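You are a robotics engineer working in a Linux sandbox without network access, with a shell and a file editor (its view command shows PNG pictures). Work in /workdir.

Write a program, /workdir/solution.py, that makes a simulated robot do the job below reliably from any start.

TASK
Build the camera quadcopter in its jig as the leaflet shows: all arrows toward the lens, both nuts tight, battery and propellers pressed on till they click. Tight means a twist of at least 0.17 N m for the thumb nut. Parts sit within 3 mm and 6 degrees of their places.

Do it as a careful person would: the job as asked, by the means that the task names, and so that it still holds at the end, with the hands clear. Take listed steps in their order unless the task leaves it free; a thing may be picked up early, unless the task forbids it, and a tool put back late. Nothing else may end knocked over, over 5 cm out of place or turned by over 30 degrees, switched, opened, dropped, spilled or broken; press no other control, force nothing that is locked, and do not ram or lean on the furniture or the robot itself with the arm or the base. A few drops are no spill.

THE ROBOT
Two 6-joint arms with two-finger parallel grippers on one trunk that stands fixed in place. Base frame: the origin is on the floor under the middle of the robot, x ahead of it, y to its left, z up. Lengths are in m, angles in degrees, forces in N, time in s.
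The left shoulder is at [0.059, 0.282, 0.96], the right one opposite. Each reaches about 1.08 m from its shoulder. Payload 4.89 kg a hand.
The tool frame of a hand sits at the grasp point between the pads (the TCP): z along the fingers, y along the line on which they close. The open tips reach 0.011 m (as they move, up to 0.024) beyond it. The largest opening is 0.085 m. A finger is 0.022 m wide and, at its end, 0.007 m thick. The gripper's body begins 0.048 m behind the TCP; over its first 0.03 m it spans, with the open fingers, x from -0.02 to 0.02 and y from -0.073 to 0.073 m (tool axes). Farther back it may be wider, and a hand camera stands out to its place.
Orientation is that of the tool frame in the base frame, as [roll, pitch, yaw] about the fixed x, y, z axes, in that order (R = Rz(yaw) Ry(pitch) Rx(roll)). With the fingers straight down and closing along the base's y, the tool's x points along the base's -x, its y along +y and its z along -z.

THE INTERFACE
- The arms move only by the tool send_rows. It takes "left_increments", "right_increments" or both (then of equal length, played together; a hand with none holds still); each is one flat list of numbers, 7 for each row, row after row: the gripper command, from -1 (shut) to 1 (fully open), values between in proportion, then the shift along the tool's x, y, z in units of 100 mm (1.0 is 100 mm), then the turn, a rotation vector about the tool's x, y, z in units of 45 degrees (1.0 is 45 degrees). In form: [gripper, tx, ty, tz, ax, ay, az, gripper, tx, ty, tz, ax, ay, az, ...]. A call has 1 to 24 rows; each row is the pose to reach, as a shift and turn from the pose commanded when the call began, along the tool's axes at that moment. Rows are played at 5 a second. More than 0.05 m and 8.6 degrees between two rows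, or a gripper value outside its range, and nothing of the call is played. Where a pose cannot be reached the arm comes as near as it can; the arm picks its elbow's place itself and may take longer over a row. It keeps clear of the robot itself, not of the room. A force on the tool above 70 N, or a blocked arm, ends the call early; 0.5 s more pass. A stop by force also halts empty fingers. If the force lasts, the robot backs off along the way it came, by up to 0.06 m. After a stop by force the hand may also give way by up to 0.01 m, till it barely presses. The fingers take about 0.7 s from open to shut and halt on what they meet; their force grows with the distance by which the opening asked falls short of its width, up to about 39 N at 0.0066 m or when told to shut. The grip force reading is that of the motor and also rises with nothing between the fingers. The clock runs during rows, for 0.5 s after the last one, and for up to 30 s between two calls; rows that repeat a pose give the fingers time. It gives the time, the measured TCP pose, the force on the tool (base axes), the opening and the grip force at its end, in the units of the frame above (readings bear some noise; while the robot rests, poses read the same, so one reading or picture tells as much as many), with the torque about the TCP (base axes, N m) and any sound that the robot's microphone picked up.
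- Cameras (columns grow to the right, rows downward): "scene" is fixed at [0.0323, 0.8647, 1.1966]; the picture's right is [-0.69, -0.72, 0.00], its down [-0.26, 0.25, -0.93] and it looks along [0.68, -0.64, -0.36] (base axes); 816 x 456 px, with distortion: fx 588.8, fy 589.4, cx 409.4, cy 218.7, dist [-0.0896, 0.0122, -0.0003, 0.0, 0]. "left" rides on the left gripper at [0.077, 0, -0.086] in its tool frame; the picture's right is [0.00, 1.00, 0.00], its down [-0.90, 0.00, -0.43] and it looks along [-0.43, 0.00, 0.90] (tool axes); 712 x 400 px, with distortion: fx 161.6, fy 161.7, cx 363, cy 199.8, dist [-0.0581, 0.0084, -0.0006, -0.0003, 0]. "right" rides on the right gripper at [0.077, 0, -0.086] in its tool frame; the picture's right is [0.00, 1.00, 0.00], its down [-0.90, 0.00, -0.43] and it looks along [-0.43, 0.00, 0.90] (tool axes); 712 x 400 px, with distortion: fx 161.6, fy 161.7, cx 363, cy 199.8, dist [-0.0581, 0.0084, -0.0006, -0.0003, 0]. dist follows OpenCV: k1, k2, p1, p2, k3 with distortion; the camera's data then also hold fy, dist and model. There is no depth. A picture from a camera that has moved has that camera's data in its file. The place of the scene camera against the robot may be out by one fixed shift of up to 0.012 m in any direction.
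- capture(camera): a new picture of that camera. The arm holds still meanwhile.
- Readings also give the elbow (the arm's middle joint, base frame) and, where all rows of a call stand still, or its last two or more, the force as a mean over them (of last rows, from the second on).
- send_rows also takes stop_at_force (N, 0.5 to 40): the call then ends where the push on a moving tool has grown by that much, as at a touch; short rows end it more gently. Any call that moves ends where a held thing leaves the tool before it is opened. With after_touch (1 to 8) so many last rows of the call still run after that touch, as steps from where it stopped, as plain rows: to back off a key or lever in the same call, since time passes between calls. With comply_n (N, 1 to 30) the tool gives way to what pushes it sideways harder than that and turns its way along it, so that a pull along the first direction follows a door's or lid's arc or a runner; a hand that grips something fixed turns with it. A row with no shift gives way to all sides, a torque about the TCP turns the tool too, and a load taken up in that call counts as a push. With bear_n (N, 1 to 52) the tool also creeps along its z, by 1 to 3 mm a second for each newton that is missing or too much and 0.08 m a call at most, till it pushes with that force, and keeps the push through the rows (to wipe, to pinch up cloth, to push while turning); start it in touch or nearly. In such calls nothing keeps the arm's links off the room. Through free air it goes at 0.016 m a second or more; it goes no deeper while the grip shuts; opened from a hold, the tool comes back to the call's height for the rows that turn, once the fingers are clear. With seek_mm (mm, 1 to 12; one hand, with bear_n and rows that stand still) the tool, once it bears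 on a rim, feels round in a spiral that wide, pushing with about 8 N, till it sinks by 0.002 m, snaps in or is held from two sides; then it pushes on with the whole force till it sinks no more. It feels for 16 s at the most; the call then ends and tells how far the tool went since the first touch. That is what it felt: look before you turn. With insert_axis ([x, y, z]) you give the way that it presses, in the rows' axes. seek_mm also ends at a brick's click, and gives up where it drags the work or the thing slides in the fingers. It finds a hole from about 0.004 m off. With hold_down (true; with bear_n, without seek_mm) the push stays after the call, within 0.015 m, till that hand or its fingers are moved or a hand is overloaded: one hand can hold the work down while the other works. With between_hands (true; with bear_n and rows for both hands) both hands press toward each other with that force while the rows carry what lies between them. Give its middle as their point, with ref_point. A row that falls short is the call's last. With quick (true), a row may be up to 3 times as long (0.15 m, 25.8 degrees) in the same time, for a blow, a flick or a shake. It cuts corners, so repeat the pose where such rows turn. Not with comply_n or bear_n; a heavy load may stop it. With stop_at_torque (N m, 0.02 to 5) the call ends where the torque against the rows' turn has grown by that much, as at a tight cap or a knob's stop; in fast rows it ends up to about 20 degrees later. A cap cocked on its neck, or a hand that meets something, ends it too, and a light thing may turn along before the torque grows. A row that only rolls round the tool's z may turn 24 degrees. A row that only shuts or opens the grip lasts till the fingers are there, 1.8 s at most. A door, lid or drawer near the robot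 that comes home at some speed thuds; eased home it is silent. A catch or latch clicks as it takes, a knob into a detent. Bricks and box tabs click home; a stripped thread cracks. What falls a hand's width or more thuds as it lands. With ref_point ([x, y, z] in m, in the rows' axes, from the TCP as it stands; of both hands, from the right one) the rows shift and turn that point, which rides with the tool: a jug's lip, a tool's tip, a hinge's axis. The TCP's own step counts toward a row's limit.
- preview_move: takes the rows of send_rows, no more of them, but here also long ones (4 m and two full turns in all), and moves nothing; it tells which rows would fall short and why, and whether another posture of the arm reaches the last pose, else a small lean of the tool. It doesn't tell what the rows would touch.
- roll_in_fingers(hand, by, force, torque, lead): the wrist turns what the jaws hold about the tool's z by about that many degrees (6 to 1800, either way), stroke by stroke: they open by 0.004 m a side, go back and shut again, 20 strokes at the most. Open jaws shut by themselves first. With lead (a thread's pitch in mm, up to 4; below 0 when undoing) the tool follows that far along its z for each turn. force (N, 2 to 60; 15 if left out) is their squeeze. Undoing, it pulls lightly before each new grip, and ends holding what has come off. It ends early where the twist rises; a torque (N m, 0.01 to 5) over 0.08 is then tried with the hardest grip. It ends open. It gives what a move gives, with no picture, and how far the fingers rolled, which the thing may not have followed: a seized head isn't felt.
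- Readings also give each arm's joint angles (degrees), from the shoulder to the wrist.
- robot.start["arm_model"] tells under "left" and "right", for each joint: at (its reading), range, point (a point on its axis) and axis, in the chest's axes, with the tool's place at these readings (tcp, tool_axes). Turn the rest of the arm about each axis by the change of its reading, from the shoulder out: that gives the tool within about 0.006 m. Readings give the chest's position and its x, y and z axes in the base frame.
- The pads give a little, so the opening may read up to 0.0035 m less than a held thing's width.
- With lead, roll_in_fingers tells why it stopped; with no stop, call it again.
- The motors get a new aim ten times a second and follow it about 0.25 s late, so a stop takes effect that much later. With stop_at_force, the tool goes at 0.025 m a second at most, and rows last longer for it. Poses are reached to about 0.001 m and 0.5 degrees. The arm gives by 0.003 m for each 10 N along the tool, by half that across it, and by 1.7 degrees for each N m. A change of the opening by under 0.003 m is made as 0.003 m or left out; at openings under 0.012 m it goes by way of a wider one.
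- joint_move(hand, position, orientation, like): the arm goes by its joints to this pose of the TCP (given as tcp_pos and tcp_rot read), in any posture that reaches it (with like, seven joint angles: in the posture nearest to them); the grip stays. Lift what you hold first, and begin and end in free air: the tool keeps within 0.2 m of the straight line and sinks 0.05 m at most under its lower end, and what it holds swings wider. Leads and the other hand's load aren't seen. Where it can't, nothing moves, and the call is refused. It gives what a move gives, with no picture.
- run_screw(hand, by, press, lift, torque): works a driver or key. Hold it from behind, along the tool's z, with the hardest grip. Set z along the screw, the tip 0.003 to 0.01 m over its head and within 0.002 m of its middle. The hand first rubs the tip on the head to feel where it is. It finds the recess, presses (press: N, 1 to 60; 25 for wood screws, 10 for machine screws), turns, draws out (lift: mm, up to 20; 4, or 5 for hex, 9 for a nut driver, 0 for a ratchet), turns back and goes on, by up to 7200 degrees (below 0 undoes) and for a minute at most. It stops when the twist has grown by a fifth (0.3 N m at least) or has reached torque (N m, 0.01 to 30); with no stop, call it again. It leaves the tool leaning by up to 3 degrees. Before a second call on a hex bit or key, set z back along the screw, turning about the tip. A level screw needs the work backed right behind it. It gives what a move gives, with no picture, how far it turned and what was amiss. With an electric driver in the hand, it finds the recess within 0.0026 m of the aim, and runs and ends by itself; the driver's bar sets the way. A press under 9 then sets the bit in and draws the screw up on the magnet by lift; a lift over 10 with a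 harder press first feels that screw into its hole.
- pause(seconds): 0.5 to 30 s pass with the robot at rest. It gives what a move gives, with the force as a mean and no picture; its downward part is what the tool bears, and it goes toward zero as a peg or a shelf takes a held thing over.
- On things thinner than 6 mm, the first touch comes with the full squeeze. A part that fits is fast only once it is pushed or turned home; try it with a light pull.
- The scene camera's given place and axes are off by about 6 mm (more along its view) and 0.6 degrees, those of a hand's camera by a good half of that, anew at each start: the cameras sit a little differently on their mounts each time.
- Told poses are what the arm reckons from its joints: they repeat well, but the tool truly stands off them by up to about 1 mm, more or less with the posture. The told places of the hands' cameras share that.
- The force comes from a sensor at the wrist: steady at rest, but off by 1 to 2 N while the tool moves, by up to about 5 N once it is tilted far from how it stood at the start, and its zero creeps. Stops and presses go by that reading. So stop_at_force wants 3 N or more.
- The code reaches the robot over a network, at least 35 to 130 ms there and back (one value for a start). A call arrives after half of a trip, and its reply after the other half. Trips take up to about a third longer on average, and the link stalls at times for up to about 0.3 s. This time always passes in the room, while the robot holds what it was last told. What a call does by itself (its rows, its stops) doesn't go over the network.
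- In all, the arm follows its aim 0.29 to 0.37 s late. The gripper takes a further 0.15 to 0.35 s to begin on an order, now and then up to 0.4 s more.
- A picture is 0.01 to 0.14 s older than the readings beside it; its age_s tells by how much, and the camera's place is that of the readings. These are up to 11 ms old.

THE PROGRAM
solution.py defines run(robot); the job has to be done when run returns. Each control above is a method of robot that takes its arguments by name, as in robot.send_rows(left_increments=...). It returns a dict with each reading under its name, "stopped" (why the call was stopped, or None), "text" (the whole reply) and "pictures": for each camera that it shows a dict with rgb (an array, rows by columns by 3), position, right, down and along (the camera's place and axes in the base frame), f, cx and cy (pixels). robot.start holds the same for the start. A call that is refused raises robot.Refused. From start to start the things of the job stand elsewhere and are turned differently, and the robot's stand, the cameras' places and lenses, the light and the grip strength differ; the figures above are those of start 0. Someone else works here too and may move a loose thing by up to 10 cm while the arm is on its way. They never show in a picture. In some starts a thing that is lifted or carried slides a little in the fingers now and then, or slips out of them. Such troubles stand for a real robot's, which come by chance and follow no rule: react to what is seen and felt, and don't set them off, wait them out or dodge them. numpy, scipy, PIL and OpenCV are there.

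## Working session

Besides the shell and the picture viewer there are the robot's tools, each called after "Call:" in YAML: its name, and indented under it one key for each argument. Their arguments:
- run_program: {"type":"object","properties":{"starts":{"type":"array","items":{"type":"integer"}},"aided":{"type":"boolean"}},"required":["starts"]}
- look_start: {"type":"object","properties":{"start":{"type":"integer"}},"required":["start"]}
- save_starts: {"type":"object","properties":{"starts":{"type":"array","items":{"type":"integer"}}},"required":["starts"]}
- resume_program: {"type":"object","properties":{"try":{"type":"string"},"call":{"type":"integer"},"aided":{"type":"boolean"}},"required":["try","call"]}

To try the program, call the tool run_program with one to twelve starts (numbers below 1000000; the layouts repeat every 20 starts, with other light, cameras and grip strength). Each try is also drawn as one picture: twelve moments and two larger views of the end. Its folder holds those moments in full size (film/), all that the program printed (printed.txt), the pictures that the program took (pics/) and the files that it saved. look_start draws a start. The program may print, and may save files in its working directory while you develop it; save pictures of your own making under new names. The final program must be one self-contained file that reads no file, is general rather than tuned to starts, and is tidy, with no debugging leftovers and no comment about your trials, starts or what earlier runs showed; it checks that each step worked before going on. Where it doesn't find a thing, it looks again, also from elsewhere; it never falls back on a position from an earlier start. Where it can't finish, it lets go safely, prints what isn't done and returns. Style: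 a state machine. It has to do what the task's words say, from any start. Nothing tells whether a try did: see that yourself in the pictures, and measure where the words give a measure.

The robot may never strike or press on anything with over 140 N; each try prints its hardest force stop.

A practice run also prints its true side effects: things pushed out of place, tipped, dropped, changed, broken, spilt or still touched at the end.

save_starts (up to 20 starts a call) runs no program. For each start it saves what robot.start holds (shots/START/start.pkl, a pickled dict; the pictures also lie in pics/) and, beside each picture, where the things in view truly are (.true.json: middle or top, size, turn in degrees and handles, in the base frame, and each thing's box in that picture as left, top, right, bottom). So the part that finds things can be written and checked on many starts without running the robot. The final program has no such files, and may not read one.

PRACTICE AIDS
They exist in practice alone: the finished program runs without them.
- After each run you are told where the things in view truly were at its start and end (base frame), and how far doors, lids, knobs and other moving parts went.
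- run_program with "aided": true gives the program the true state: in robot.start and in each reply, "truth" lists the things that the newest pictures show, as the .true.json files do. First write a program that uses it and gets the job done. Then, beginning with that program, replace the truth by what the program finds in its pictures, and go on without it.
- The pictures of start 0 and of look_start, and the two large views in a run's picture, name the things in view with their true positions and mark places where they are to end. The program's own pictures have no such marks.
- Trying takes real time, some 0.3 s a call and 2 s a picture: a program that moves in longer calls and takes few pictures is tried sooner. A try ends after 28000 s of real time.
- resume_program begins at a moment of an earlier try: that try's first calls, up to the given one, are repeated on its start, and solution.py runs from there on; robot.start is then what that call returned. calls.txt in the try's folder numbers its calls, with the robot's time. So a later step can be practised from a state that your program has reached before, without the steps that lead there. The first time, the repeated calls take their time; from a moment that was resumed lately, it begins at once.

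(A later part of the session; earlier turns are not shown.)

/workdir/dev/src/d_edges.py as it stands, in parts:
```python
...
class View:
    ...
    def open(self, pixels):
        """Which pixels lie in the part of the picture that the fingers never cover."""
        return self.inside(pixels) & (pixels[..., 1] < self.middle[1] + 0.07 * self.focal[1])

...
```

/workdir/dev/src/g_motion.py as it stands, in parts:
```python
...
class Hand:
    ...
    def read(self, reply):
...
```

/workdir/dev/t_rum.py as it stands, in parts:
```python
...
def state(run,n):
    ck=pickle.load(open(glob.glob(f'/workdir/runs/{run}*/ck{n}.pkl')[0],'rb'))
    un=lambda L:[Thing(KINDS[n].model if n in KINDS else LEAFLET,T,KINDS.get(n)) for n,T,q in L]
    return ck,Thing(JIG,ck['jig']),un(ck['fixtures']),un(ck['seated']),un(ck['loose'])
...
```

```bash
cd /workdir; ls runs/025_start176; cat dev/src/j_look.py
```

```text
calls.txt
film
film.png
pics
printed.txt
solution.py
from i_plan import *  # DEV


# ---------------------------------------------------------------- looking round

SLIDING = (np.array([1, 0.3, 2]) * MM, (0.2, 3, 0.3))


def facing(direction):
    """Fingers down, with the camera looking along this direction."""
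    return turn(Z, np.degrees(np.arctan2(direction[1], direction[0]))) @ DOWN


def upright(tool):
    """The nearest rotation to the tool's with the fingers no more than 20 degrees from straight down."""
    lean = 180 - tilt(tool)
    return tool[:3, :3] if lean < 20 else turn(np.cross(tool[:3, 2], -Z), lean - 20) @ tool[:3, :3]


class Lookout:
    """Takes pictures with the hands' cameras and keeps the world up to date with them."""

    def __init__(self, world, planner):
        self.world, self.planner = world, planner

    def find_jig(self):
        for ahead, lean in ((0.65, 12), (0.75, 20), (0.55, 5)):
            views = []
            for hand in sorted(self.world.hands, key=lambda hand: hand.pose[1, 3] * hand.outward):
                hand.move(frame(turn(Y, -lean) @ DOWN, (ahead, 0.19 * hand.outward, 1.02)), pace=2)
                views.append(hand.look())
            pose, match = find_jig(views)
            if match > 0.45:
                self.world.jig, self.world.fixtures = Thing(JIG, pose), [Thing(UNSEEN, pose)]
                return True
        return False

    def circle_jig(self, hand):
        """Views of the jig from several sides."""
        centre, views = self.world.jig.pose[:3, 3], []
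        radial = unit((centre - hand.base) * [1, 1, 0])
        for yaw, short, height, lean in ((-80, 0.05, 0.17, 0), (0, 0.15, 0.15, 25), (0, 0.04, 0.19, 0),
                                         (70, 0.1, 0.17, 15), (140, 0.03, 0.16, 0)):
            ahead = turn(Z, yaw * hand.outward) @ radial
            views += self.world.observe(hand, centre, centre - short * ahead + height * Z,
                                        turn(np.cross(ahead, Z), lean) @ facing(ahead), 0.07)
        return views

    def sweep(self, hand, shift=0.0):
        """Views of the hand's half of the table."""
        views = []
        for row, aside in enumerate((0.44, 0.27, 0.09)):
            for ahead in (-0.17, -0.01, 0.15)[::-1 if row % 2 else 1]:
                spot = self.world.jig.pose[:3, 3] + (ahead + shift / 2, (aside + shift) * hand.outward, 0)
                views += self.world.observe(hand, spot, spot + 0.2 * Z, facing(X), 0.06)
        return views

    def touch_table(self, hand, views):
        """The table's height, felt at a bare spot near the jig."""
        world = self.world
        plan = Plan(views, world.jig.pose[:3, 3], (0.22, 0.4), 5 * MM)
        spots = plan.grid[ndimage.distance_transform_edt(np.pad(plan.layer("table", 0) > 0.6, 1))[1:-1, 1:-1] * plan.step > 0.034]
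        spots = spots[np.argsort(np.linalg.norm(spots - world.jig.pose[:3, 3] + 0.1 * X, axis=1))]
        for spot in spots[::10][:4]:
            hand.opening = 22 * MM
            tool = frame(facing(spot - hand.base), spot + tip_reach(hand.opening) * Z)
            if hand.reaches(shifted(tool, 0.07 * Z)):
                world.travel(hand, shifted(tool, 0.05 * Z))
                touched = (hand.feel(shifted(tool, 4 * MM * Z), -Z, 5 * MM, 4)
                           or hand.feel(shifted(tool, -5 * MM * Z), -Z, 0.5 * MM, 3))
                note("touch", hand.side, (hand.pose[:3, 3] - tool[:3, 3]) / MM, hand.force, hand.width / MM)  # DEV
                height = hand.pose[2, 3] - tip_reach(hand.width)
                hand.move(shifted(tool, 0.05 * Z))
                if touched and abs(height - world.table) < 3 * MM:
                    return height
        return world.table

    def calibrate(self, hand, first):
        """Learn how the hand's camera sits. Gives the views taken, which cover the hand's half of the table."""
        world, agreed = self.world, self.world.jig.pose
        close = self.circle_jig(hand)
        world.jig.pose, hand.mount, match = calibrate(close, agreed, hand.mount, 10 * MM)
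        note("calibrated", hand.side, world.jig.pose[:3, 3] / MM, mmdeg(difference(hand.mount, np.eye(4))), match)  # DEV
        if match < 0.35:
            world.jig.pose, hand.mount = agreed, np.eye(4)
            raise Setback(f"the {hand.side} camera does not show the jig as it should")
        views = close + self.sweep(hand)
        felt = shifted(world.jig.pose, (self.touch_table(hand, views) - world.table) * Z)
        felt, hand.mount, match = calibrate(close, felt, hand.mount, 0.003 * MM)
        note("felt", hand.side, felt[:3, 3] / MM, mmdeg(difference(hand.mount, np.eye(4))), match)  # DEV
        world.jig.pose = frame(turn(Z, heading(felt)), felt[:3, 3]) if first else agreed
        hand.bias = world.jig.pose[:3, 3] - felt[:3, 3]
        hand.pose = shifted(hand.pose, hand.bias)
        for view in views:
            view.tool, view.screens = shifted(view.tool, hand.bias), [(model, shifted(pose, hand.bias)) for model, pose in view.screens]
            view.remount(hand.mount)
        return views

    def map_table(self, views):
        """Find the table's rim, the leaflet and the trays."""
        world = self.world
        plan = Plan(views, apply(world.jig.pose, (-0.03, 0, 0)), (0.29, 0.63), 5 * MM)
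        world.rim = plan.tabletop()
        pose, match = find_leaflet(views, world.jig.pose)
        world.fixtures = [Thing(LEAFLET, pose)] if match > 0.35 else world.fixtures
        for kind in TRAYS:
            world.fixtures += search(kind, 1, plan, world.things(), world.rim)
        for rest in (tray for tray in world.fixtures if tray.kind is REST):
            showing = best_views(views, rest.centre, 6)
            rest.pose = max((rest.pose @ frame(turn(Z, yaw)) for yaw in SQUARE),
                            key=lambda pose: support([Outline(view, RAILS, pose).measure(2) for view in showing], 1.2))

    def missing(self, kind):
        return kind.count - sum(thing.kind is kind for thing in self.world.things())

    def seats(self, kind):
        """Poses at which a part of this kind would stand on a seat that is due, or be caught on its guides."""
        return [shifted(step.place(self.world), share * step.entry * Z)
                for step in self.planner.due() if step.kind is kind for share in (0, 0.4, 0.75)]

    def nearest_hand(self, point):
        return min(self.world.hands, key=lambda hand: np.linalg.norm(hand.base - point) + 0.1 * np.linalg.norm(hand.pose[:3, 3] - point))

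    def scan_table(self, views, undisturbed=False):
        """Find the missing parts in views of the whole table; for those that don't stand upright, follow up their colours."""
        world = self.world
        plan = Plan(views, apply(world.jig.pose, (-0.03, 0, 0)), (0.27, 0.6))
        for kind in filter(self.missing, PARTS):
            for thing in search(kind, self.missing(kind), plan, world.things(), world.rim):
                thing.doubtful = not undisturbed or tilt(thing.pose) > ASKEW
                world.loose += [thing] * (thing.quality > PLAUSIBLE)
        for kind in filter(self.missing, PARTS):
            for spot in [*plan.clues(kind, [thing for thing in world.things() if thing.kind not in TRAYS], world.rim), world.jig.pose[:3, 3]]:
                if self.missing(kind):
                    self.look_round(self.nearest_hand(spot), spot)

    def find_parts(self, views, centre, half):
        """Add to the world those missing parts that the views show round a point: first the upright, then the others."""
        world, plan, hints = self.world, Plan(views, centre, half), {}
        for kind in filter(self.missing, PARTS):
            found = search(kind, self.missing(kind), plan, world.things(), world.rim)
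            hints[kind] = [thing.pose for thing in found] + self.seats(kind)
            for thing in found:
                thing.doubtful = True
                world.loose += [thing] * (thing.quality > SURE)
        for kind in PARTS:
            for _ in range(self.missing(kind)):
                thing = Rummage(kind, views, world.things(), centre, half, world.rim).best(hints[kind])
                if not thing:
                    break
                thing.doubtful = True
                world.loose.append(thing)

    def close_views(self, hand, part, like, count, height=0.125):
        views, size = [], min(part.model.radius, 0.04)
        for ahead, aside in ((0.015, 0.03), (0.04, -0.03), (-0.005, -0.01), (0.02, -0.11), (0.02, 0.11))[:count]:
            eye = part.centre + like @ (ahead, aside, 0) + height * Z
            views += self.world.observe(hand, part.centre, eye, like, size, 0.14)
        return views

    def examine(self, part):
        """Look at a part from several sides to learn which way up it lies. It is forgotten if it isn't there."""
        world, part.doubtful = self.world, False
        hand = self.nearest_hand(part.centre)
        views = self.close_views(hand, part, facing(part.centre - hand.base), 5, 0.14)
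        if len(views) > 1:
            centre, half = np.r_[part.centre[:2], world.table], 1.5 * part.model.radius + 0.03
            found = Rummage(part.kind, views, world.things(part), centre, half, world.rim).best([part.pose] + self.seats(part.kind))
            if found:
                part.pose, part.quality = found.pose, found.quality
                note("examined", part.kind.name, part.centre / MM, tilt(part.pose), part.quality, len(views))  # DEV
                show(views, part.model, part.pose, screens_near(part, world.things()))  # DEV
            else:
                world.loose.remove(part)
                self.look_round(hand, part.centre)

    def remeasure(self, part, views):
        """Bring a loose part's pose up to date. False if the views don't show it there."""
        world = self.world
        others = world.things(part)
        tried = [refine(Thing(part.model, part.pose @ lookalike, part.kind), views, others, world.table, (7, 5, 3, 2, 1.5), 1)
                 for lookalike in part.kind.lookalikes]
        best = max(tried, key=lambda thing: thing.quality)
        note("remeasure", part.kind.name, len(views), [round(t.quality, 2) for t in tried], mmdeg(difference(best.pose, part.pose)), tilt(best.pose))  # DEV
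        shown = best.quality > np.clip(0.8 * part.quality, DOUBTFUL, PLAUSIBLE)
        if shown:
            note("grounded", hover(best, others, world.table) / MM)  # DEV
            part.pose, part.quality = grounded(best, others, world.table).pose, best.quality
        return shown

    def inspect(self, hand, part, like):
        """Measure a loose part and its neighbours from near by. False, and the part forgotten, if it is not there."""
        world = self.world
        views = self.close_views(hand, part, like, 2 if tilt(part.pose) < 1 else 3)
        if not views:
            raise Setback(f"the {hand.side} camera can't get near the {part.kind.name}")
        if not self.remeasure(part, views):
            world.loose.remove(part)
            self.look_round(hand, part.centre)
            return False
        show(views, part.model, part.pose, screens_near(part, world.things()))  # DEV
        for other in world.loose:
            near = other is not part and other.gap(part.centre[None])[0] < 0.045
            if near and len(best_views(views, other.centre, 2)) == 2:
                self.remeasure(other, views)
        return True

    def look_round(self, hand, centre):
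        """Look for missing parts in the surroundings of a point."""
        world, views, centre = self.world, [], np.r_[centre[:2], self.world.table]
        like = facing(centre - hand.base)
        height = 0.24 if np.linalg.norm(centre - world.jig.pose[:3, 3]) < 0.2 else 0.2
        for i, j in CORNERS:
            spot = centre + like @ (0.06 * i, 0.06 * j, 0)
            views += world.observe(hand, spot, spot + height * Z, like, 0.06)
        self.find_parts(views, centre, 0.17)

    def look_everywhere(self, shift):
        """Search the whole table for the parts that are missing, or no longer where they were."""
        world, views = self.world, []
        for hand in world.hands:
            views += self.sweep(hand, shift)
        for part in list(world.loose):
            showing = best_views(views, part.centre, 5)
            if len(showing) > 1 and not self.remeasure(part, showing):
                world.loose.remove(part)
        self.scan_table(views)

    def learn_hold(self, hand, level):
        """See how the part just gripped sits in the fingers, and how it looks there."""
        model, view = hand.load.model, hand.look().balance(self.world.jig.pose)
        spread = (np.array([0.15, 0.3, 0.1]) * MM, (0.1, 0.1, 0.5)) if level else (np.array([0.5, 0.3, 0.5]) * MM, (1, 1.5, 1.5))
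        nominal = hand.hold  # DEV
        hand.hold = fit(model, hand.hold, [view.aboard()], (4, 3, 2, 1.5), spread)[0]
        hand.sight, outlines = fit(model, hand.hold, [view.aboard()], (3, 2, 1.5), SLIDING)
        note("hold", mmdeg(difference(hand.hold @ (m := frame(origin=model.centre)), nominal @ m)), "sight", mmdeg(difference(hand.sight @ m, nominal @ m)), quality(outlines))  # DEV
        show([view], model, view.tool @ hand.hold)  # DEV
        return quality(outlines)

    def watch_hold(self, hand, views):
        """Follow a slide of the held part in the fingers. Gives how far its farthest point has moved."""
        model, aboard = hand.load.model, [view.aboard() for view in views]
        tip = frame(origin=(tip_reach(hand.width) - 4 * MM) * Z)
        slides = [tip @ frame(turn(Y, pitch), drop * MM * Z) @ inverse(tip) for pitch in (0, -12, 12) for drop in (0, 4, 8)]
        fits = [fit(model, slide @ hand.sight, aboard, (4, 3, 2, 1.5), SLIDING) for slide in slides]
        merits = [quality(outlines) * (1 if rank else 1.2) for rank, (_, outlines) in enumerate(fits)]
        sight = fits[np.argmax(merits)][0]
        before, after = (apply(pose, model.vertices) for pose in (hand.sight, sight))
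        pixels = np.linalg.norm(aboard[0].project(after) - aboard[0].project(before), axis=1).mean()
        note("slide", mmdeg(difference(sight @ (m := frame(origin=model.centre)), hand.sight @ m)), "px", pixels, np.array(merits))  # DEV
        show(views[-1:], model, views[-1].tool @ sight)  # DEV
        if pixels < 1:
            return 0.0
        hand.hold, hand.sight = sight @ inverse(hand.sight) @ hand.hold, sight
        return np.linalg.norm(after - before, axis=1).max()

    def views_beside(self, hand, hover):
        """Views of a seat from both sides of a hover over it, past the held part."""
        world, views = self.world, []
        cloud = world.cloud(world.things(hand.load), hover[:3, 3], 0.35)
        for side in sorted((1, -1), key=lambda side: side * hover[:3, 1] @ (hover[:3, 3] - hand.pose[:3, 3])):
            poses = [shifted(hover, unit(hover[:3, 0] * [1, 1, 0]) * -back + hover[:3, 1] * side * aside + rise * Z)
                     for aside, back, rise in itertools.product((0.028, 0.012, 0), (0.035, 0), (0, 0.015, 0.03))]
            pose = next((pose for pose in poses if hand.reaches(pose) and world.clearance(hand, pose, cloud, 6 * MM) > 4 * MM), hover)
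            world.travel(hand, pose, settle=2)
            views.append(hand.look().balance(world.jig.pose))
        return views

    def measure_seat(self, step, views, part, pose):
        """How a step's seat has to be moved to agree with views that also show a part, at a pose for each view."""
        world = self.world
        if step.carrier:
            anchors, model, place = [step.carrier.part], ARM.model, step.carrier.part.pose
        else:
            anchors, place = [world.jig] + [thing for thing in world.seated if thing.kind is not ARM and thing is not part], world.jig.pose
            model = Model([solid.moved(inverse(place) @ thing.pose) for thing in anchors for solid in thing.model.solids])
        screens = screens_near(Thing(model, place), world.things(part, *anchors))
        views = [copy.copy(view) for view in views]
        for view in views:
            view.screens = view.screens + [(part.model, pose(view))]
        seen, outlines = fit(model, place, views, (4, 3, 2, 1.5), (np.array([2, 2, 0.3]) * MM, (0.03, 0.03, 1.5)), screens)
        note("seat", mmdeg(difference(seen @ step.seat, place @ step.seat)), support(outlines))  # DEV
        show(views, model, seen, screens)  # DEV
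        return seen @ inverse(place)

    def measure_fit(self, step, views, part, nominal):
        """Where the views show a step's seat and the part that should lie on it, and how well they show the part."""
        seat = self.measure_seat(step, views, part, lambda view: part.pose) @ nominal
        screens = screens_near(part, self.world.things())
        snug = (0.3 * MM, 0.4)
        trials = [(seat, snug, 1.15), (seat, (3 * MM, 4), 1.0)] + [(seat @ other, snug, 1.07) for other in part.kind.lookalikes[1:]]
        fits = [(*fit(part.model, pose, views, (5, 4, 3, 2, 1.5), spread, screens), favour) for pose, spread, favour in trials]
        pose, outlines, _ = max(fits, key=lambda fitted: fitted[2] * quality(fitted[1]))
        note("verify", mmdeg(difference(pose @ (m := frame(origin=part.model.centre)), seat @ m)), quality(outlines), np.array([quality(f[1]) for f in fits]))  # DEV
        show(views, part.model, pose, screens)  # DEV
        return seat, pose, quality(outlines)
```

View /workdir/runs/025_start177/film.png

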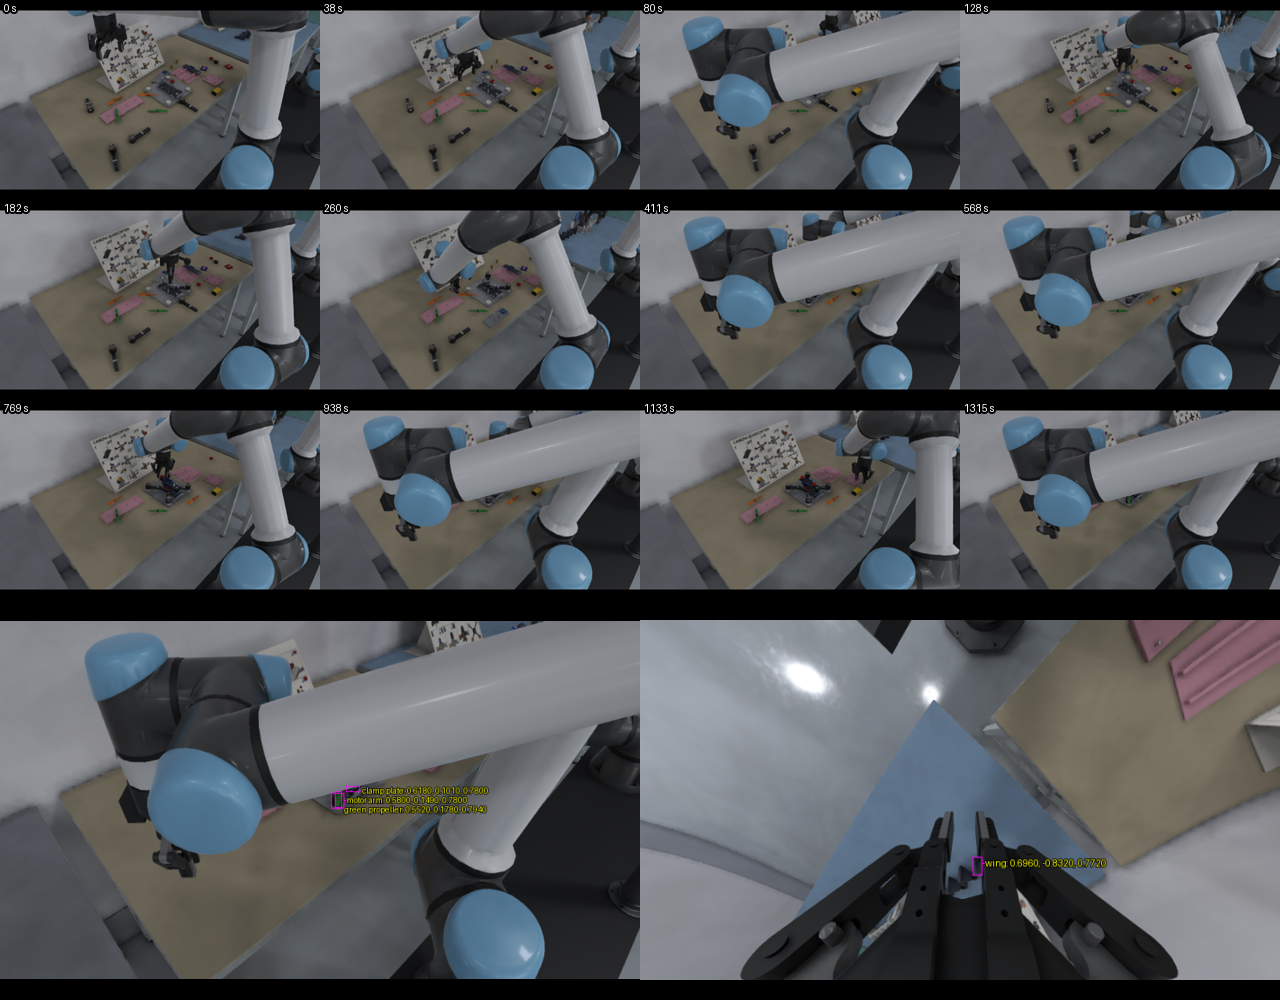

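```bash
cd /workdir; ls runs/025_start177/pics | wc -l; ls runs/025_start177/pics | tail -6; python - <<'EOF'
import glob,cv2,numpy as np
out=[]
for s in (177,176):
    f=sorted(glob.glob(f'runs/025_start{s}/pics/*.png'))
    ims=[cv2.imread(x) for x in (f[-1],f[-7])]
    out.append(np.hstack([cv2.resize(i[20:330,156:556],None,fx=2,fy=2,interpolation=cv2.INTER_CUBIC) for i in ims]))
cv2.imwrite('/tmp/a.png',np.vstack(out))
EOF
cat dev/src/c_models.py
```

```text
370
645_left.json
645_left.png
652_left.json
652_left.png
654_left.json
654_left.png
from c_hand_shape import *  # DEV


# ---------------------------------------------------------------- the kit (mm; +x toward the lens, +z up)

CORNERS = [(1, 1), (-1, 1), (-1, -1), (1, -1)]
STUD, MOTOR = 44, 110


def pin(x, y, radius, low, high):
    return prism(circle(x, y, radius)[::6], low, high, "metal", edges="")


def jig_model():
    solids = [prism(oblong(-100, 100, -100, 100, 12.4), 0, 6, "grey", step=6),
              prism(oblong(-60, 84, -32.5, 32.5), 6, 14, "grey", edges=""),
              prism(oblong(-56, 80, -28.3, 28.3, 5), 14, 18, "dark", edges="t", step=3),
              *arrow(58.2, 65.6, 74, 2.55, 7.1, 18)]
    for side in (-1, 1):
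        solids += [prism(oblong(x0, x1, 28.5 * side, 32.5 * side), 14, 21, "grey", edges="")
                   for x0, x1 in ((51, 79), (-60, -48))]
        solids += [prism(oblong(12 + 68.3 * side, 12 + 72.3 * side, -21, 21), 14, 21, "grey", edges=""),
                   pin(STUD * side, 0, 3, 18, 72)]
    for i, j in CORNERS:
        solids.append(prism(circle(77.78 * i, 77.78 * j, 14), 6, 18, "white", step=2))
        solids += [pin(r * i * 0.7071, r * j * 0.7071, 2.3, 18, 27.5) for r in (20, 36)]
    return Model(solids)


def arm_model():
    return Model([prism(oblong(13.3, 100, -7.9, 7.9, 1.5), 0, 10.3, "dark", bevel=0.4),
                  prism(circle(MOTOR, 0, 15.5), 0, 10.3, "dark", bevel=0.4),
                  prism(circle(MOTOR, 0, 14.7), 10.3, 27.5, "dark", edges="tw"),
                  prism(oblong(52.4, 59.6, -8.45, 8.45), 9.7, 11.1, "white", edges="t", step=1),
                  mark(circle(20, 0, 2.55), 10.3, "hole"), mark(circle(36, 0, 2.55), 10.3, "hole"),
                  pin(MOTOR, 0, 13, 27.5, 29), pin(MOTOR, 0, 5, 29, 31), pin(MOTOR, 0, 2.5, 31, 44)])


def clamp_model():
    walls = [oblong(53, 79.1, 10.7, 13.3), oblong(53, 79.1, -13.3, -10.7),
             oblong(53, 55.6, -13.3, 13.3), oblong(76.5, 79.1, -13.3, 13.3)]
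    return Model([prism(oblong(-56, 80, -28.1, 28.1, 6.5), 0, 3, "grey", "metal", edges="t", step=2),
                  *[mark(circle(STUD * side, 0, 3.15), 3, "hole") for side in (-1, 1)],
                  *[prism(wall, 3, 11.2, "blue", bevel=0.5) for wall in walls],
                  *[pin(15.25 * i, 15.25 * j, 1.65, 3, 24) for i, j in CORNERS]])


def board_model(colour):
    return Model([prism(oblong(-20.1, 20.1, -20.1, 20.1, 3.5), 0, 9.3, colour, bevel=0.3),
                  *[mark(circle(15.25 * i, 15.25 * j, 1.85), 9.3, "hole") for i, j in CORNERS],
                  *arrow(-3.9, 3.7, 12.7, 2.8, 7.7, 9.3)])


def camera_model():
    lens = frame(turn(Y, 90), (0, 0, 13.7 * MM))
    return Model([prism(oblong(-9.75, 9.75, -9.8, 9.8, 1.2), 0, 22, "dark", bevel=1, step=1),
                  mark([(-2.9, -7), (2.7, -5.6), (2.7, 4.4), (0.5, 6.7), (-2.9, 6.7)], 22, "white"),
                  prism(circle(0, 0, 5), 9.75, 13.8, "dark", place=lens, edges="w"),
                  prism(circle(0, 0, 6.5), 13.8, 20.1, "dark", place=lens, bevel=0.5, step=1),
                  mark(circle(0, 0, 6.2), 20.1, "grey", place=lens), mark(circle(0, 0, 3.9), 20.14, "dark", place=lens)])


def sleeve_model():
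    return Model([prism(circle(0, 0, 6.35), 0, 26.3, "yellow", bevel=0.3, step=1),
                  mark(circle(0, 0, 3.15), 26.3, "hole"), mark(circle(0, 0, 3.15), 0, "hole", facing=-1)])


def nut_model():
    return Model([prism(circle(0, 0, 12), 4, 14, "red", bevel=0.3, step=1), prism(circle(0, 0, 7), 0, 4, "red", edges="bw", step=1),
                  mark(circle(0, 0, 3.1), 14, "hole"), mark(circle(0, 0, 3.1), 0, "hole", facing=-1)])


def deck_model():
    solids = [prism(oblong(-56, 73.6, -18.2, 18.2, 6), 0, 3.2, "dark", step=2, bevel=0.3),
              *arrow(59.1, 64.4, 71.1, 2.1, 6, 3.2)]
    for side in (-1, 1):
        solids += [mark(circle(STUD * side, 0, 3.2), 3.2, "hole"),
                   prism(oblong(-17.6, 17.6, 15.2 * side, 18.3 * side), 3.2, 11.2, "blue", bevel=0.7),
                   prism(oblong(29.5 * side, 32.6 * side, -10.8, 10.8), 3.2, 7, "blue", bevel=0.7)]
    return Model(solids)


def battery_model():
    lettering = [mark(oblong(-22, 22, 12, 18), 14.6, "dark", edges=False, place=frame(turn(Z, yaw) @ turn(X, 90))) for yaw in (0, 180)]
    return Model([prism(oblong(-24.5, 24.5, -14.6, 14.6), 0, 22.7, "yellow", bevel=1), *lettering,
                  *[prism(oblong(24.5 * side, 28.2 * side, -14.6, 14.6), 0, 22.7, "dark", bevel=1) for side in (-1, 1)]])


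def propeller_model(colour, hand):
    # Along a blade: the radius, then how far aside and how high its leading and its trailing edge lie.
    stations = [(6.5, 3.3, 6.7, -2.6, 3.3), (12, 4.9, 7.1, -3.9, 3.2), (18, 7.2, 7.6, -5.8, 2.8), (25, 8.2, 7.6, -6.9, 2.5),
                (33, 7.6, 7.2, -6.5, 3), (41, 6.2, 6.4, -5.4, 3.7), (47, 4.4, 5.9, -4.1, 4.3), (51.3, 1, 5, -1, 5)]
    solids = [prism(circle(0, 0, 7), 0, 13, colour, step=1),
              mark(circle(0, 0, 2.55), 13, "hole"), mark(circle(0, 0, 2.55), 0, "hole", facing=-1)]
    for side in (-1, 1):
        chords = np.array([[(r * side, y1 * side * hand, z1), (r * side, y2 * side * hand, z2)]
                           for r, y1, z1, y2, z2 in stations])
        for inner, outer in itertools.pairwise(chords):
            piece = lump([point + lift * Z for point in (*inner, *outer) for lift in (-0.3, 0.3)], colour)
            piece.rims = np.array([np.r_[(a + (b - a) * share) * MM, unit(b - a), np.zeros(6)]
                                   for a, b in zip(inner, outer) for share in (1 / 6, 1 / 2, 5 / 6)])
            solids.append(piece)
    return Model(solids)


def rails(colour, edges):
    return [prism(oblong(x - 4.7, x + 4.7, -70, 70), 4, 13, colour, edges=edges) for x in (-40, 30)]


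def tray_model(length, width, height, fittings):
    return Model([prism(oblong(-length, length, -width, width), 0, height, "pink", step=5, bevel=0.5), *fittings])


RAILS = Model(rails("white", "t"))
JIG = jig_model()
LEAFLET = Model([lump([(x, y, z) for y in (-216, 216) for x, z in ((5, 0), (-85, 270), (-195, 0))], "white")])
UNSEEN = Model([lump([(x, y, z) for y in (-300, 300) for x, z in ((-140, 0), (-210, 270), (-400, 0))], "white")])


class Kind:
    """One sort of thing: how many there are, and which turns leave it, or only its outline, as it was."""

    def __init__(self, name, model, count=1, period=360, square=False, reversible=False):
        self.name, self.model, self.count, self.period = name, model, count, period
        self.spins = range(0, 360, period or 20)
        self.lookalikes = [frame(turn(Z, yaw)) for yaw in range(0, 360, 90 if square else 360)]
        self.ends = [np.eye(4)] + [frame(turn(X, 180), 2 * model.centre)] * reversible
        self.twins = [end @ frame(turn(Z, yaw)) for end in self.ends for yaw in self.spins]


class Thing:
    """A model at a pose."""

    def __init__(self, model, pose, kind=None):
        self.model, self.pose, self.kind = model, pose, kind
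        self.quality, self.doubtful, self.placed = 1.0, False, (None, None)

    @property
    def centre(self):
        return apply(self.pose, self.model.centre)

    @property
    def skin(self):
        if self.placed[0] is not self.pose:
            self.placed = self.pose, apply(self.pose, self.model.skin)
        return self.placed[1]

    def gap(self, points):
        return self.model.gap(apply(inverse(self.pose), points))


REST = Kind("plate rest", tray_model(74, 74, 4, rails("pink", "")), period=90)
TRAYS = [Kind("propeller board", tray_model(114, 33.7, 8, [pin(x, 0, 2.5, 8, 15) for x in (-84, -28, 28, 84)]), period=180), REST,
         Kind("hardware board", tray_model(44.7, 44.7, 8, [pin(28 * i, 28 * j, 2.5, 8, 15) for i, j in CORNERS]), period=90)]
ARM = Kind("motor arm", arm_model(), 4)
CLAMP = Kind("clamp plate", clamp_model())
DECK = Kind("top deck", deck_model())
BATTERY = Kind("battery", battery_model(), period=180)
SPEED = Kind("speed controller", board_model("red"), square=True)
FLIGHT = Kind("flight controller", board_model("purple"), square=True)
GREEN = Kind("green propeller", propeller_model("green", 1), 2, 180)
ORANGE = Kind("orange propeller", propeller_model("orange", -1), 2, 180)
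NUT = Kind("thumb nut", nut_model(), 2, 0)
SLEEVE = Kind("spacer sleeve", sleeve_model(), 2, 0, reversible=True)
LENS = Kind("flight camera", camera_model(), square=True)
PARTS = [ARM, CLAMP, DECK, BATTERY, SPEED, FLIGHT, GREEN, ORANGE, NUT, SLEEVE, LENS]
```

View /tmp/a.png

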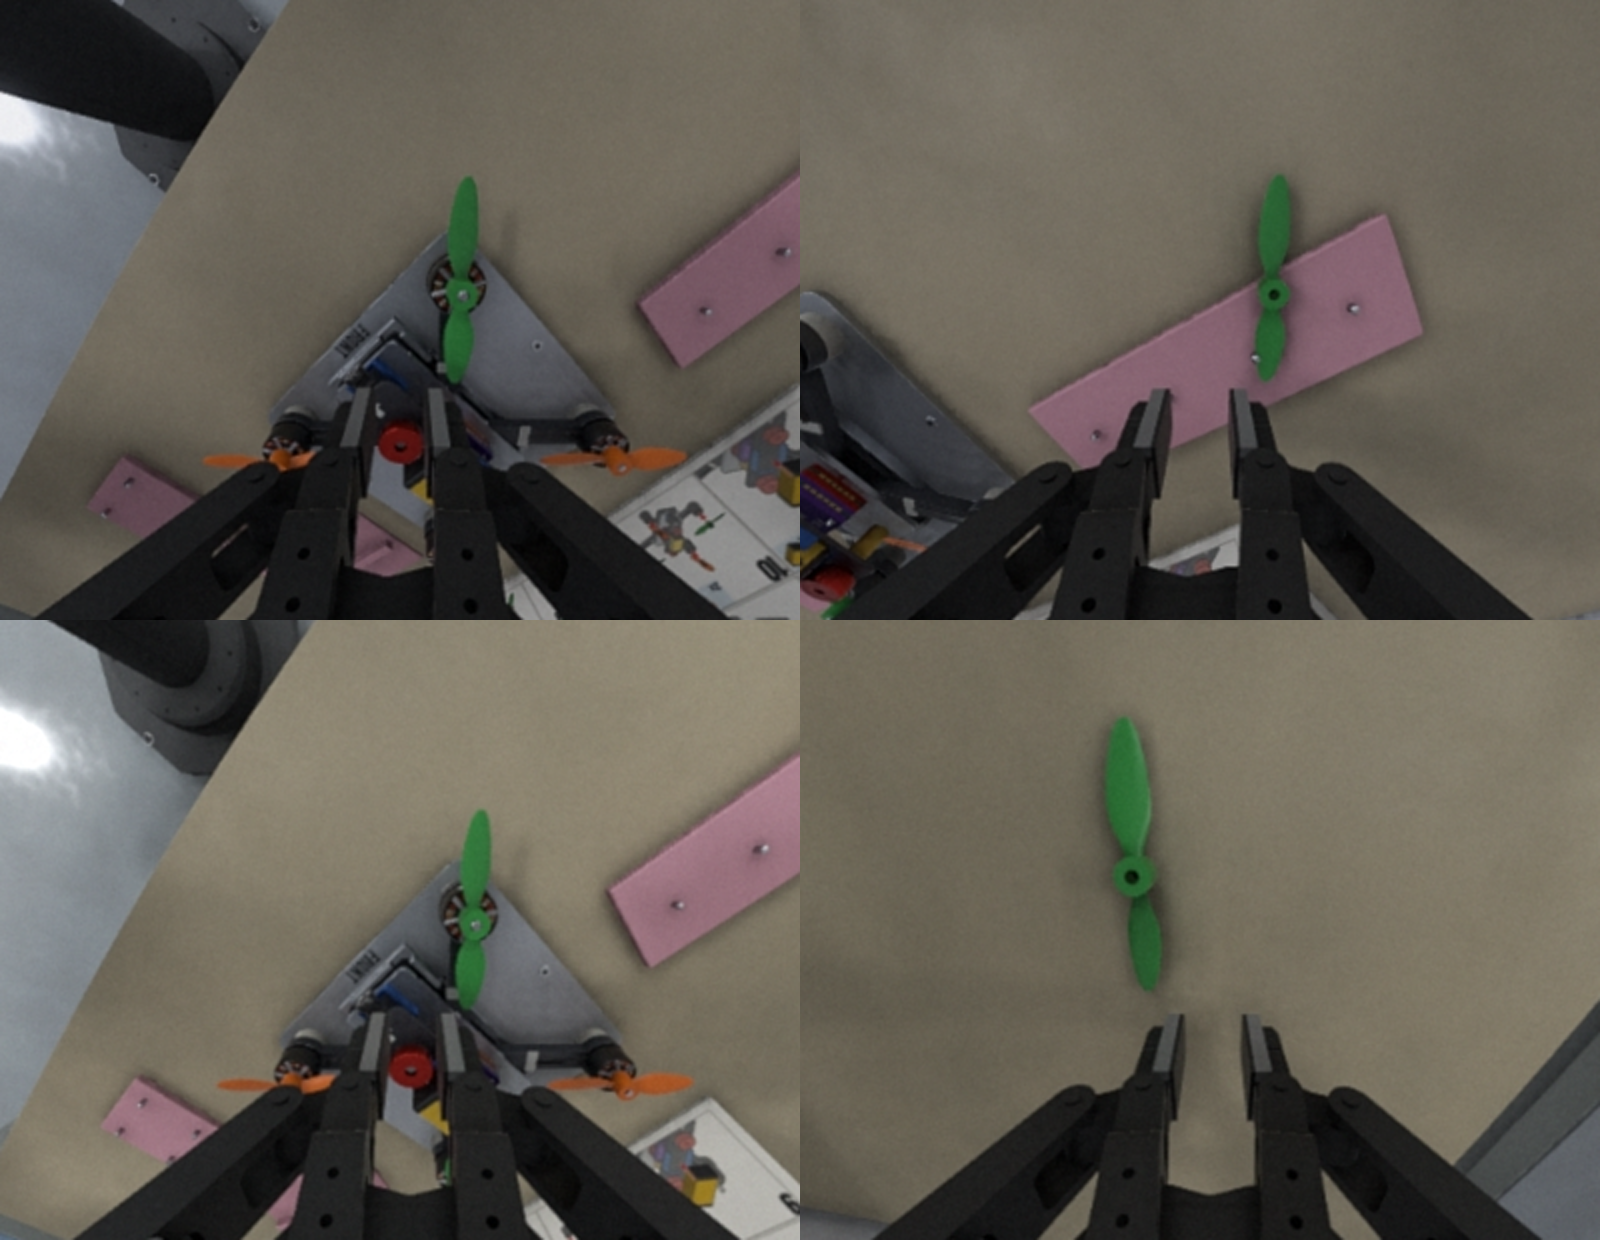

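```bash
cd /workdir; for s in 161 162 163 164 168 170 171 172; do echo "== $s"; python - <<EOF
import re
L=open('runs/024_start$s/log.txt').read().split('\n')
kind=None;state=None;out=[]
for l in L:
    if l.startswith('== '): state=l.split()[1]
    if l.startswith('choose'): kind=l.split()[1]
    if kind=='motor' and state in('insert',) and l.startswith('sought'): out.append('S')
    if kind=='motor' and state=='verify' and l.startswith('verify'): out.append('v'+re.findall(r'\[[^]]*\]',l)[0].split()[-1])
    if state=='audit' and kind=='clamp' and l.startswith('verify'): out.append('a'+re.findall(r'\[[^]]*\]',l)[0].split()[-1])
    if kind in('green','orange') and state in('aim','verify') and l.startswith('seat'): out.append(state[0].upper()+re.findall(r'\[[^]]*\]',l)[0])
print(' '.join(re.sub(r'\s+',' ',o) for o in out))
EOF
done; grep -n "verify\|seat" runs/024_start161/log.txt | head -8
```

```text
== 161
v-0.08] v0.02] v0.12] v0.03] a-0.19] a0.14] a0.14] a] A[-0.52 0.14 -0.02 0. -0. -0.68] V[-0.38 0.48 -0.02 0. -0. 0.09] A[ 0.95 0.78 -0.07 -0. -0. 0.89] V[ 0.89 0.76 -0.08 -0. -0. 1.06] A[-0.28 -0.58 -0.05 -0. -0. 0.53] V[-0.12 -0.44 -0.05 0. -0. 0.61] A[-0.03 -1.59 0.06 -0. -0. 1.05] V[-0.34 -1.76 -0. -0. 0. -0.23]
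== 162
v0.24] v0.01] v0.06] v0.01] a0.03] a-0.08] a0.08] a0.22] a0.12] a-0.05] a-0.02] a0.01] A[-0.19 -0.43 0.01 0. -0. -0.49] V[-0.13 0.07 -0.05 0. -0. -0.31] A[ 1.42 1.47 -0.09 0. 0. 1.64] V[ 1.56 1.83 -0.04 0. 0. 1.96] A[-1.06 0.02 -0.03 -0. 0. 0.29] V[-1.2 0.4 -0.05 -0. 0. 0.78] A[ 0.37 -0.04 -0.08 -0. -0. -0.71] V[ 0.87 -0.22 -0.1 -0. 0. 0.21]
== 163
v] v-0.13] v-0.04] v-0.23] a-0.03] a-0.15] a-0.02] a-0.02] A[-0.69 1.22 0.01 0. -0. -1.59] V[-0.79 1.39 -0.05 0. 0. -1.8 ] A[ 1.35 2.54 0.04 0. -0. 1.52] V[ 1.7 2.44 -0.05 0. -0. 1.71] A[-1.33 0.84 -0.03 -0. -0. 0.49] V[-1.39 0.97 0.02 -0. 0. 0.64] A[-0.34 -1.27 -0.01 -0. -0. 0.43] V[ 1.21 0.57 -0.06 -0. -0. -0.65]
== 164
v0.01] v-0.21] v] v-0.02] a0.01] a] a-0.17] a-0.23] A[ 0.37 0.21 0.04 0. -0. 0.15] V[ 0.27 0.57 -0.07 0. -0. 0.04] A[-0.99 0.34 -0.09 -0. -0. 0.02] V[-1.26 0.5 -0.15 0. 0. 0.02] A[-1.6 0.86 -0.17 -0. 0. 1.01] V[-1.05 0.47 -0.05 -0. 0. 0.74] A[-1.4 -0.04 -0.04 -0. -0. 0.67] V[-0.62 0.05 -0.11 0. -0. 1.56]
== 168
v0.02] v0.54] v] v-0.07] a-0.22] a-0.03] a] a-0.16] A[-0.06 0.68 0.02 0. -0. -0.23] V[ 0.2 0.47 -0.01 -0. -0. -0.27] A[ 1.29 2.11 -0.09 0. 0. 1.43] V[ 1.54 1.92 -0.09 0. 0. 1.53] A[-0.68 0.44 -0.11 -0. 0. 0.17] V[-1.07 0.44 -0.03 -0. -0. 0.57] A[ 0.02 -0.56 -0.04 -0. -0. -0.23] V[ 0.43 -0.67 -0.06 -0. 0. 1.25]
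== 170
v0.04] v-0.14] v0.04] v-0.05] a-0.04] a] a0.08] a0.18] A[ 0.64 0.47 0.06 0. -0. 0.33] V[ 0.73 0.51 -0.01 -0. -0. 0.72] A[ 1.18 2.17 0.01 0. -0. 1.34] V[ 1.06 2.13 0.05 0. -0. 1.36] A[-0.27 0.11 -0.1 -0. 0. 0.09] V[-0.47 -0.04 -0.07 -0. -0. 0.37] A[ 0.94 0.74 0.01 -0. -0. -0.81] V[ 1.26 0.62 -0.09 -0. -0. 0.01]
== 171
v0.03] v0.08] v-0.19] v] a-0.08] a-0.08] a-0.05] a0.14] a-0.12] a-0.08] a] a0.19] A[-0.28 -0.27 0.05 0. -0. 0.15] V[-0.25 0. -0.01 -0. -0. -0.26] A[0.78 1.87 0.06 0. 0. 2.01] V[ 0.48 1.57 -0.06 0. 0. 0.79] A[ 0.91 -2.86 -0.03 0. 0. -1.86] V[ 1.3 -2.52 -0. -0. 0. -1.84] A[-1.25 -1.8 0.01 -0. -0. 0.92] V[-1.3 -1.59 -0. -0. -0. 0.46]
== 172
v0.19] v0.01] v-0.26] v0.06] a0.18] a0.02] a-0.03] a0.34] a-0.16] a-0.17] a-0.58] a0.05] A[ 0.73 -0.25 0.05 0. -0. 0.4 ] V[ 0.8 -0.25 -0.1 0. -0. 0.45] A[ 1.85 3.76 -0.1 0. 0. 2.13] V[ 2.29 3.53 -0.17 0. 0. 2.41] A[-1.75 0.9 0.03 -0. -0. 0.3 ] V[-1.63 0.79 -0.01 -0. 0. 0.43] A[-1.33 -1.42 0.07 -0. -0. 0.89] V[-0.78 -1.28 -0.04 -0. -0. 1.43]
14:CHECKPOINT 72 seated 0
27:seat [-0.61  0.26  0.04 -0.    0.    0.02] 0.64
32:== verify t=142 call=89 cpu=21
33:seat [-0.5   0.13  0.1  -0.   -0.    0.05] 0.65
34:verify [ 0.21  0.03  0.04  0.02 -0.1  -0.08] 0.36 [0.36 0.35]
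37:CHECKPOINT 93 seated 1
52:seat [ 0.06  0.05  0.    0.   -0.   -0.  ] 0.54
57:== verify t=178 call=113 cpu=23
```

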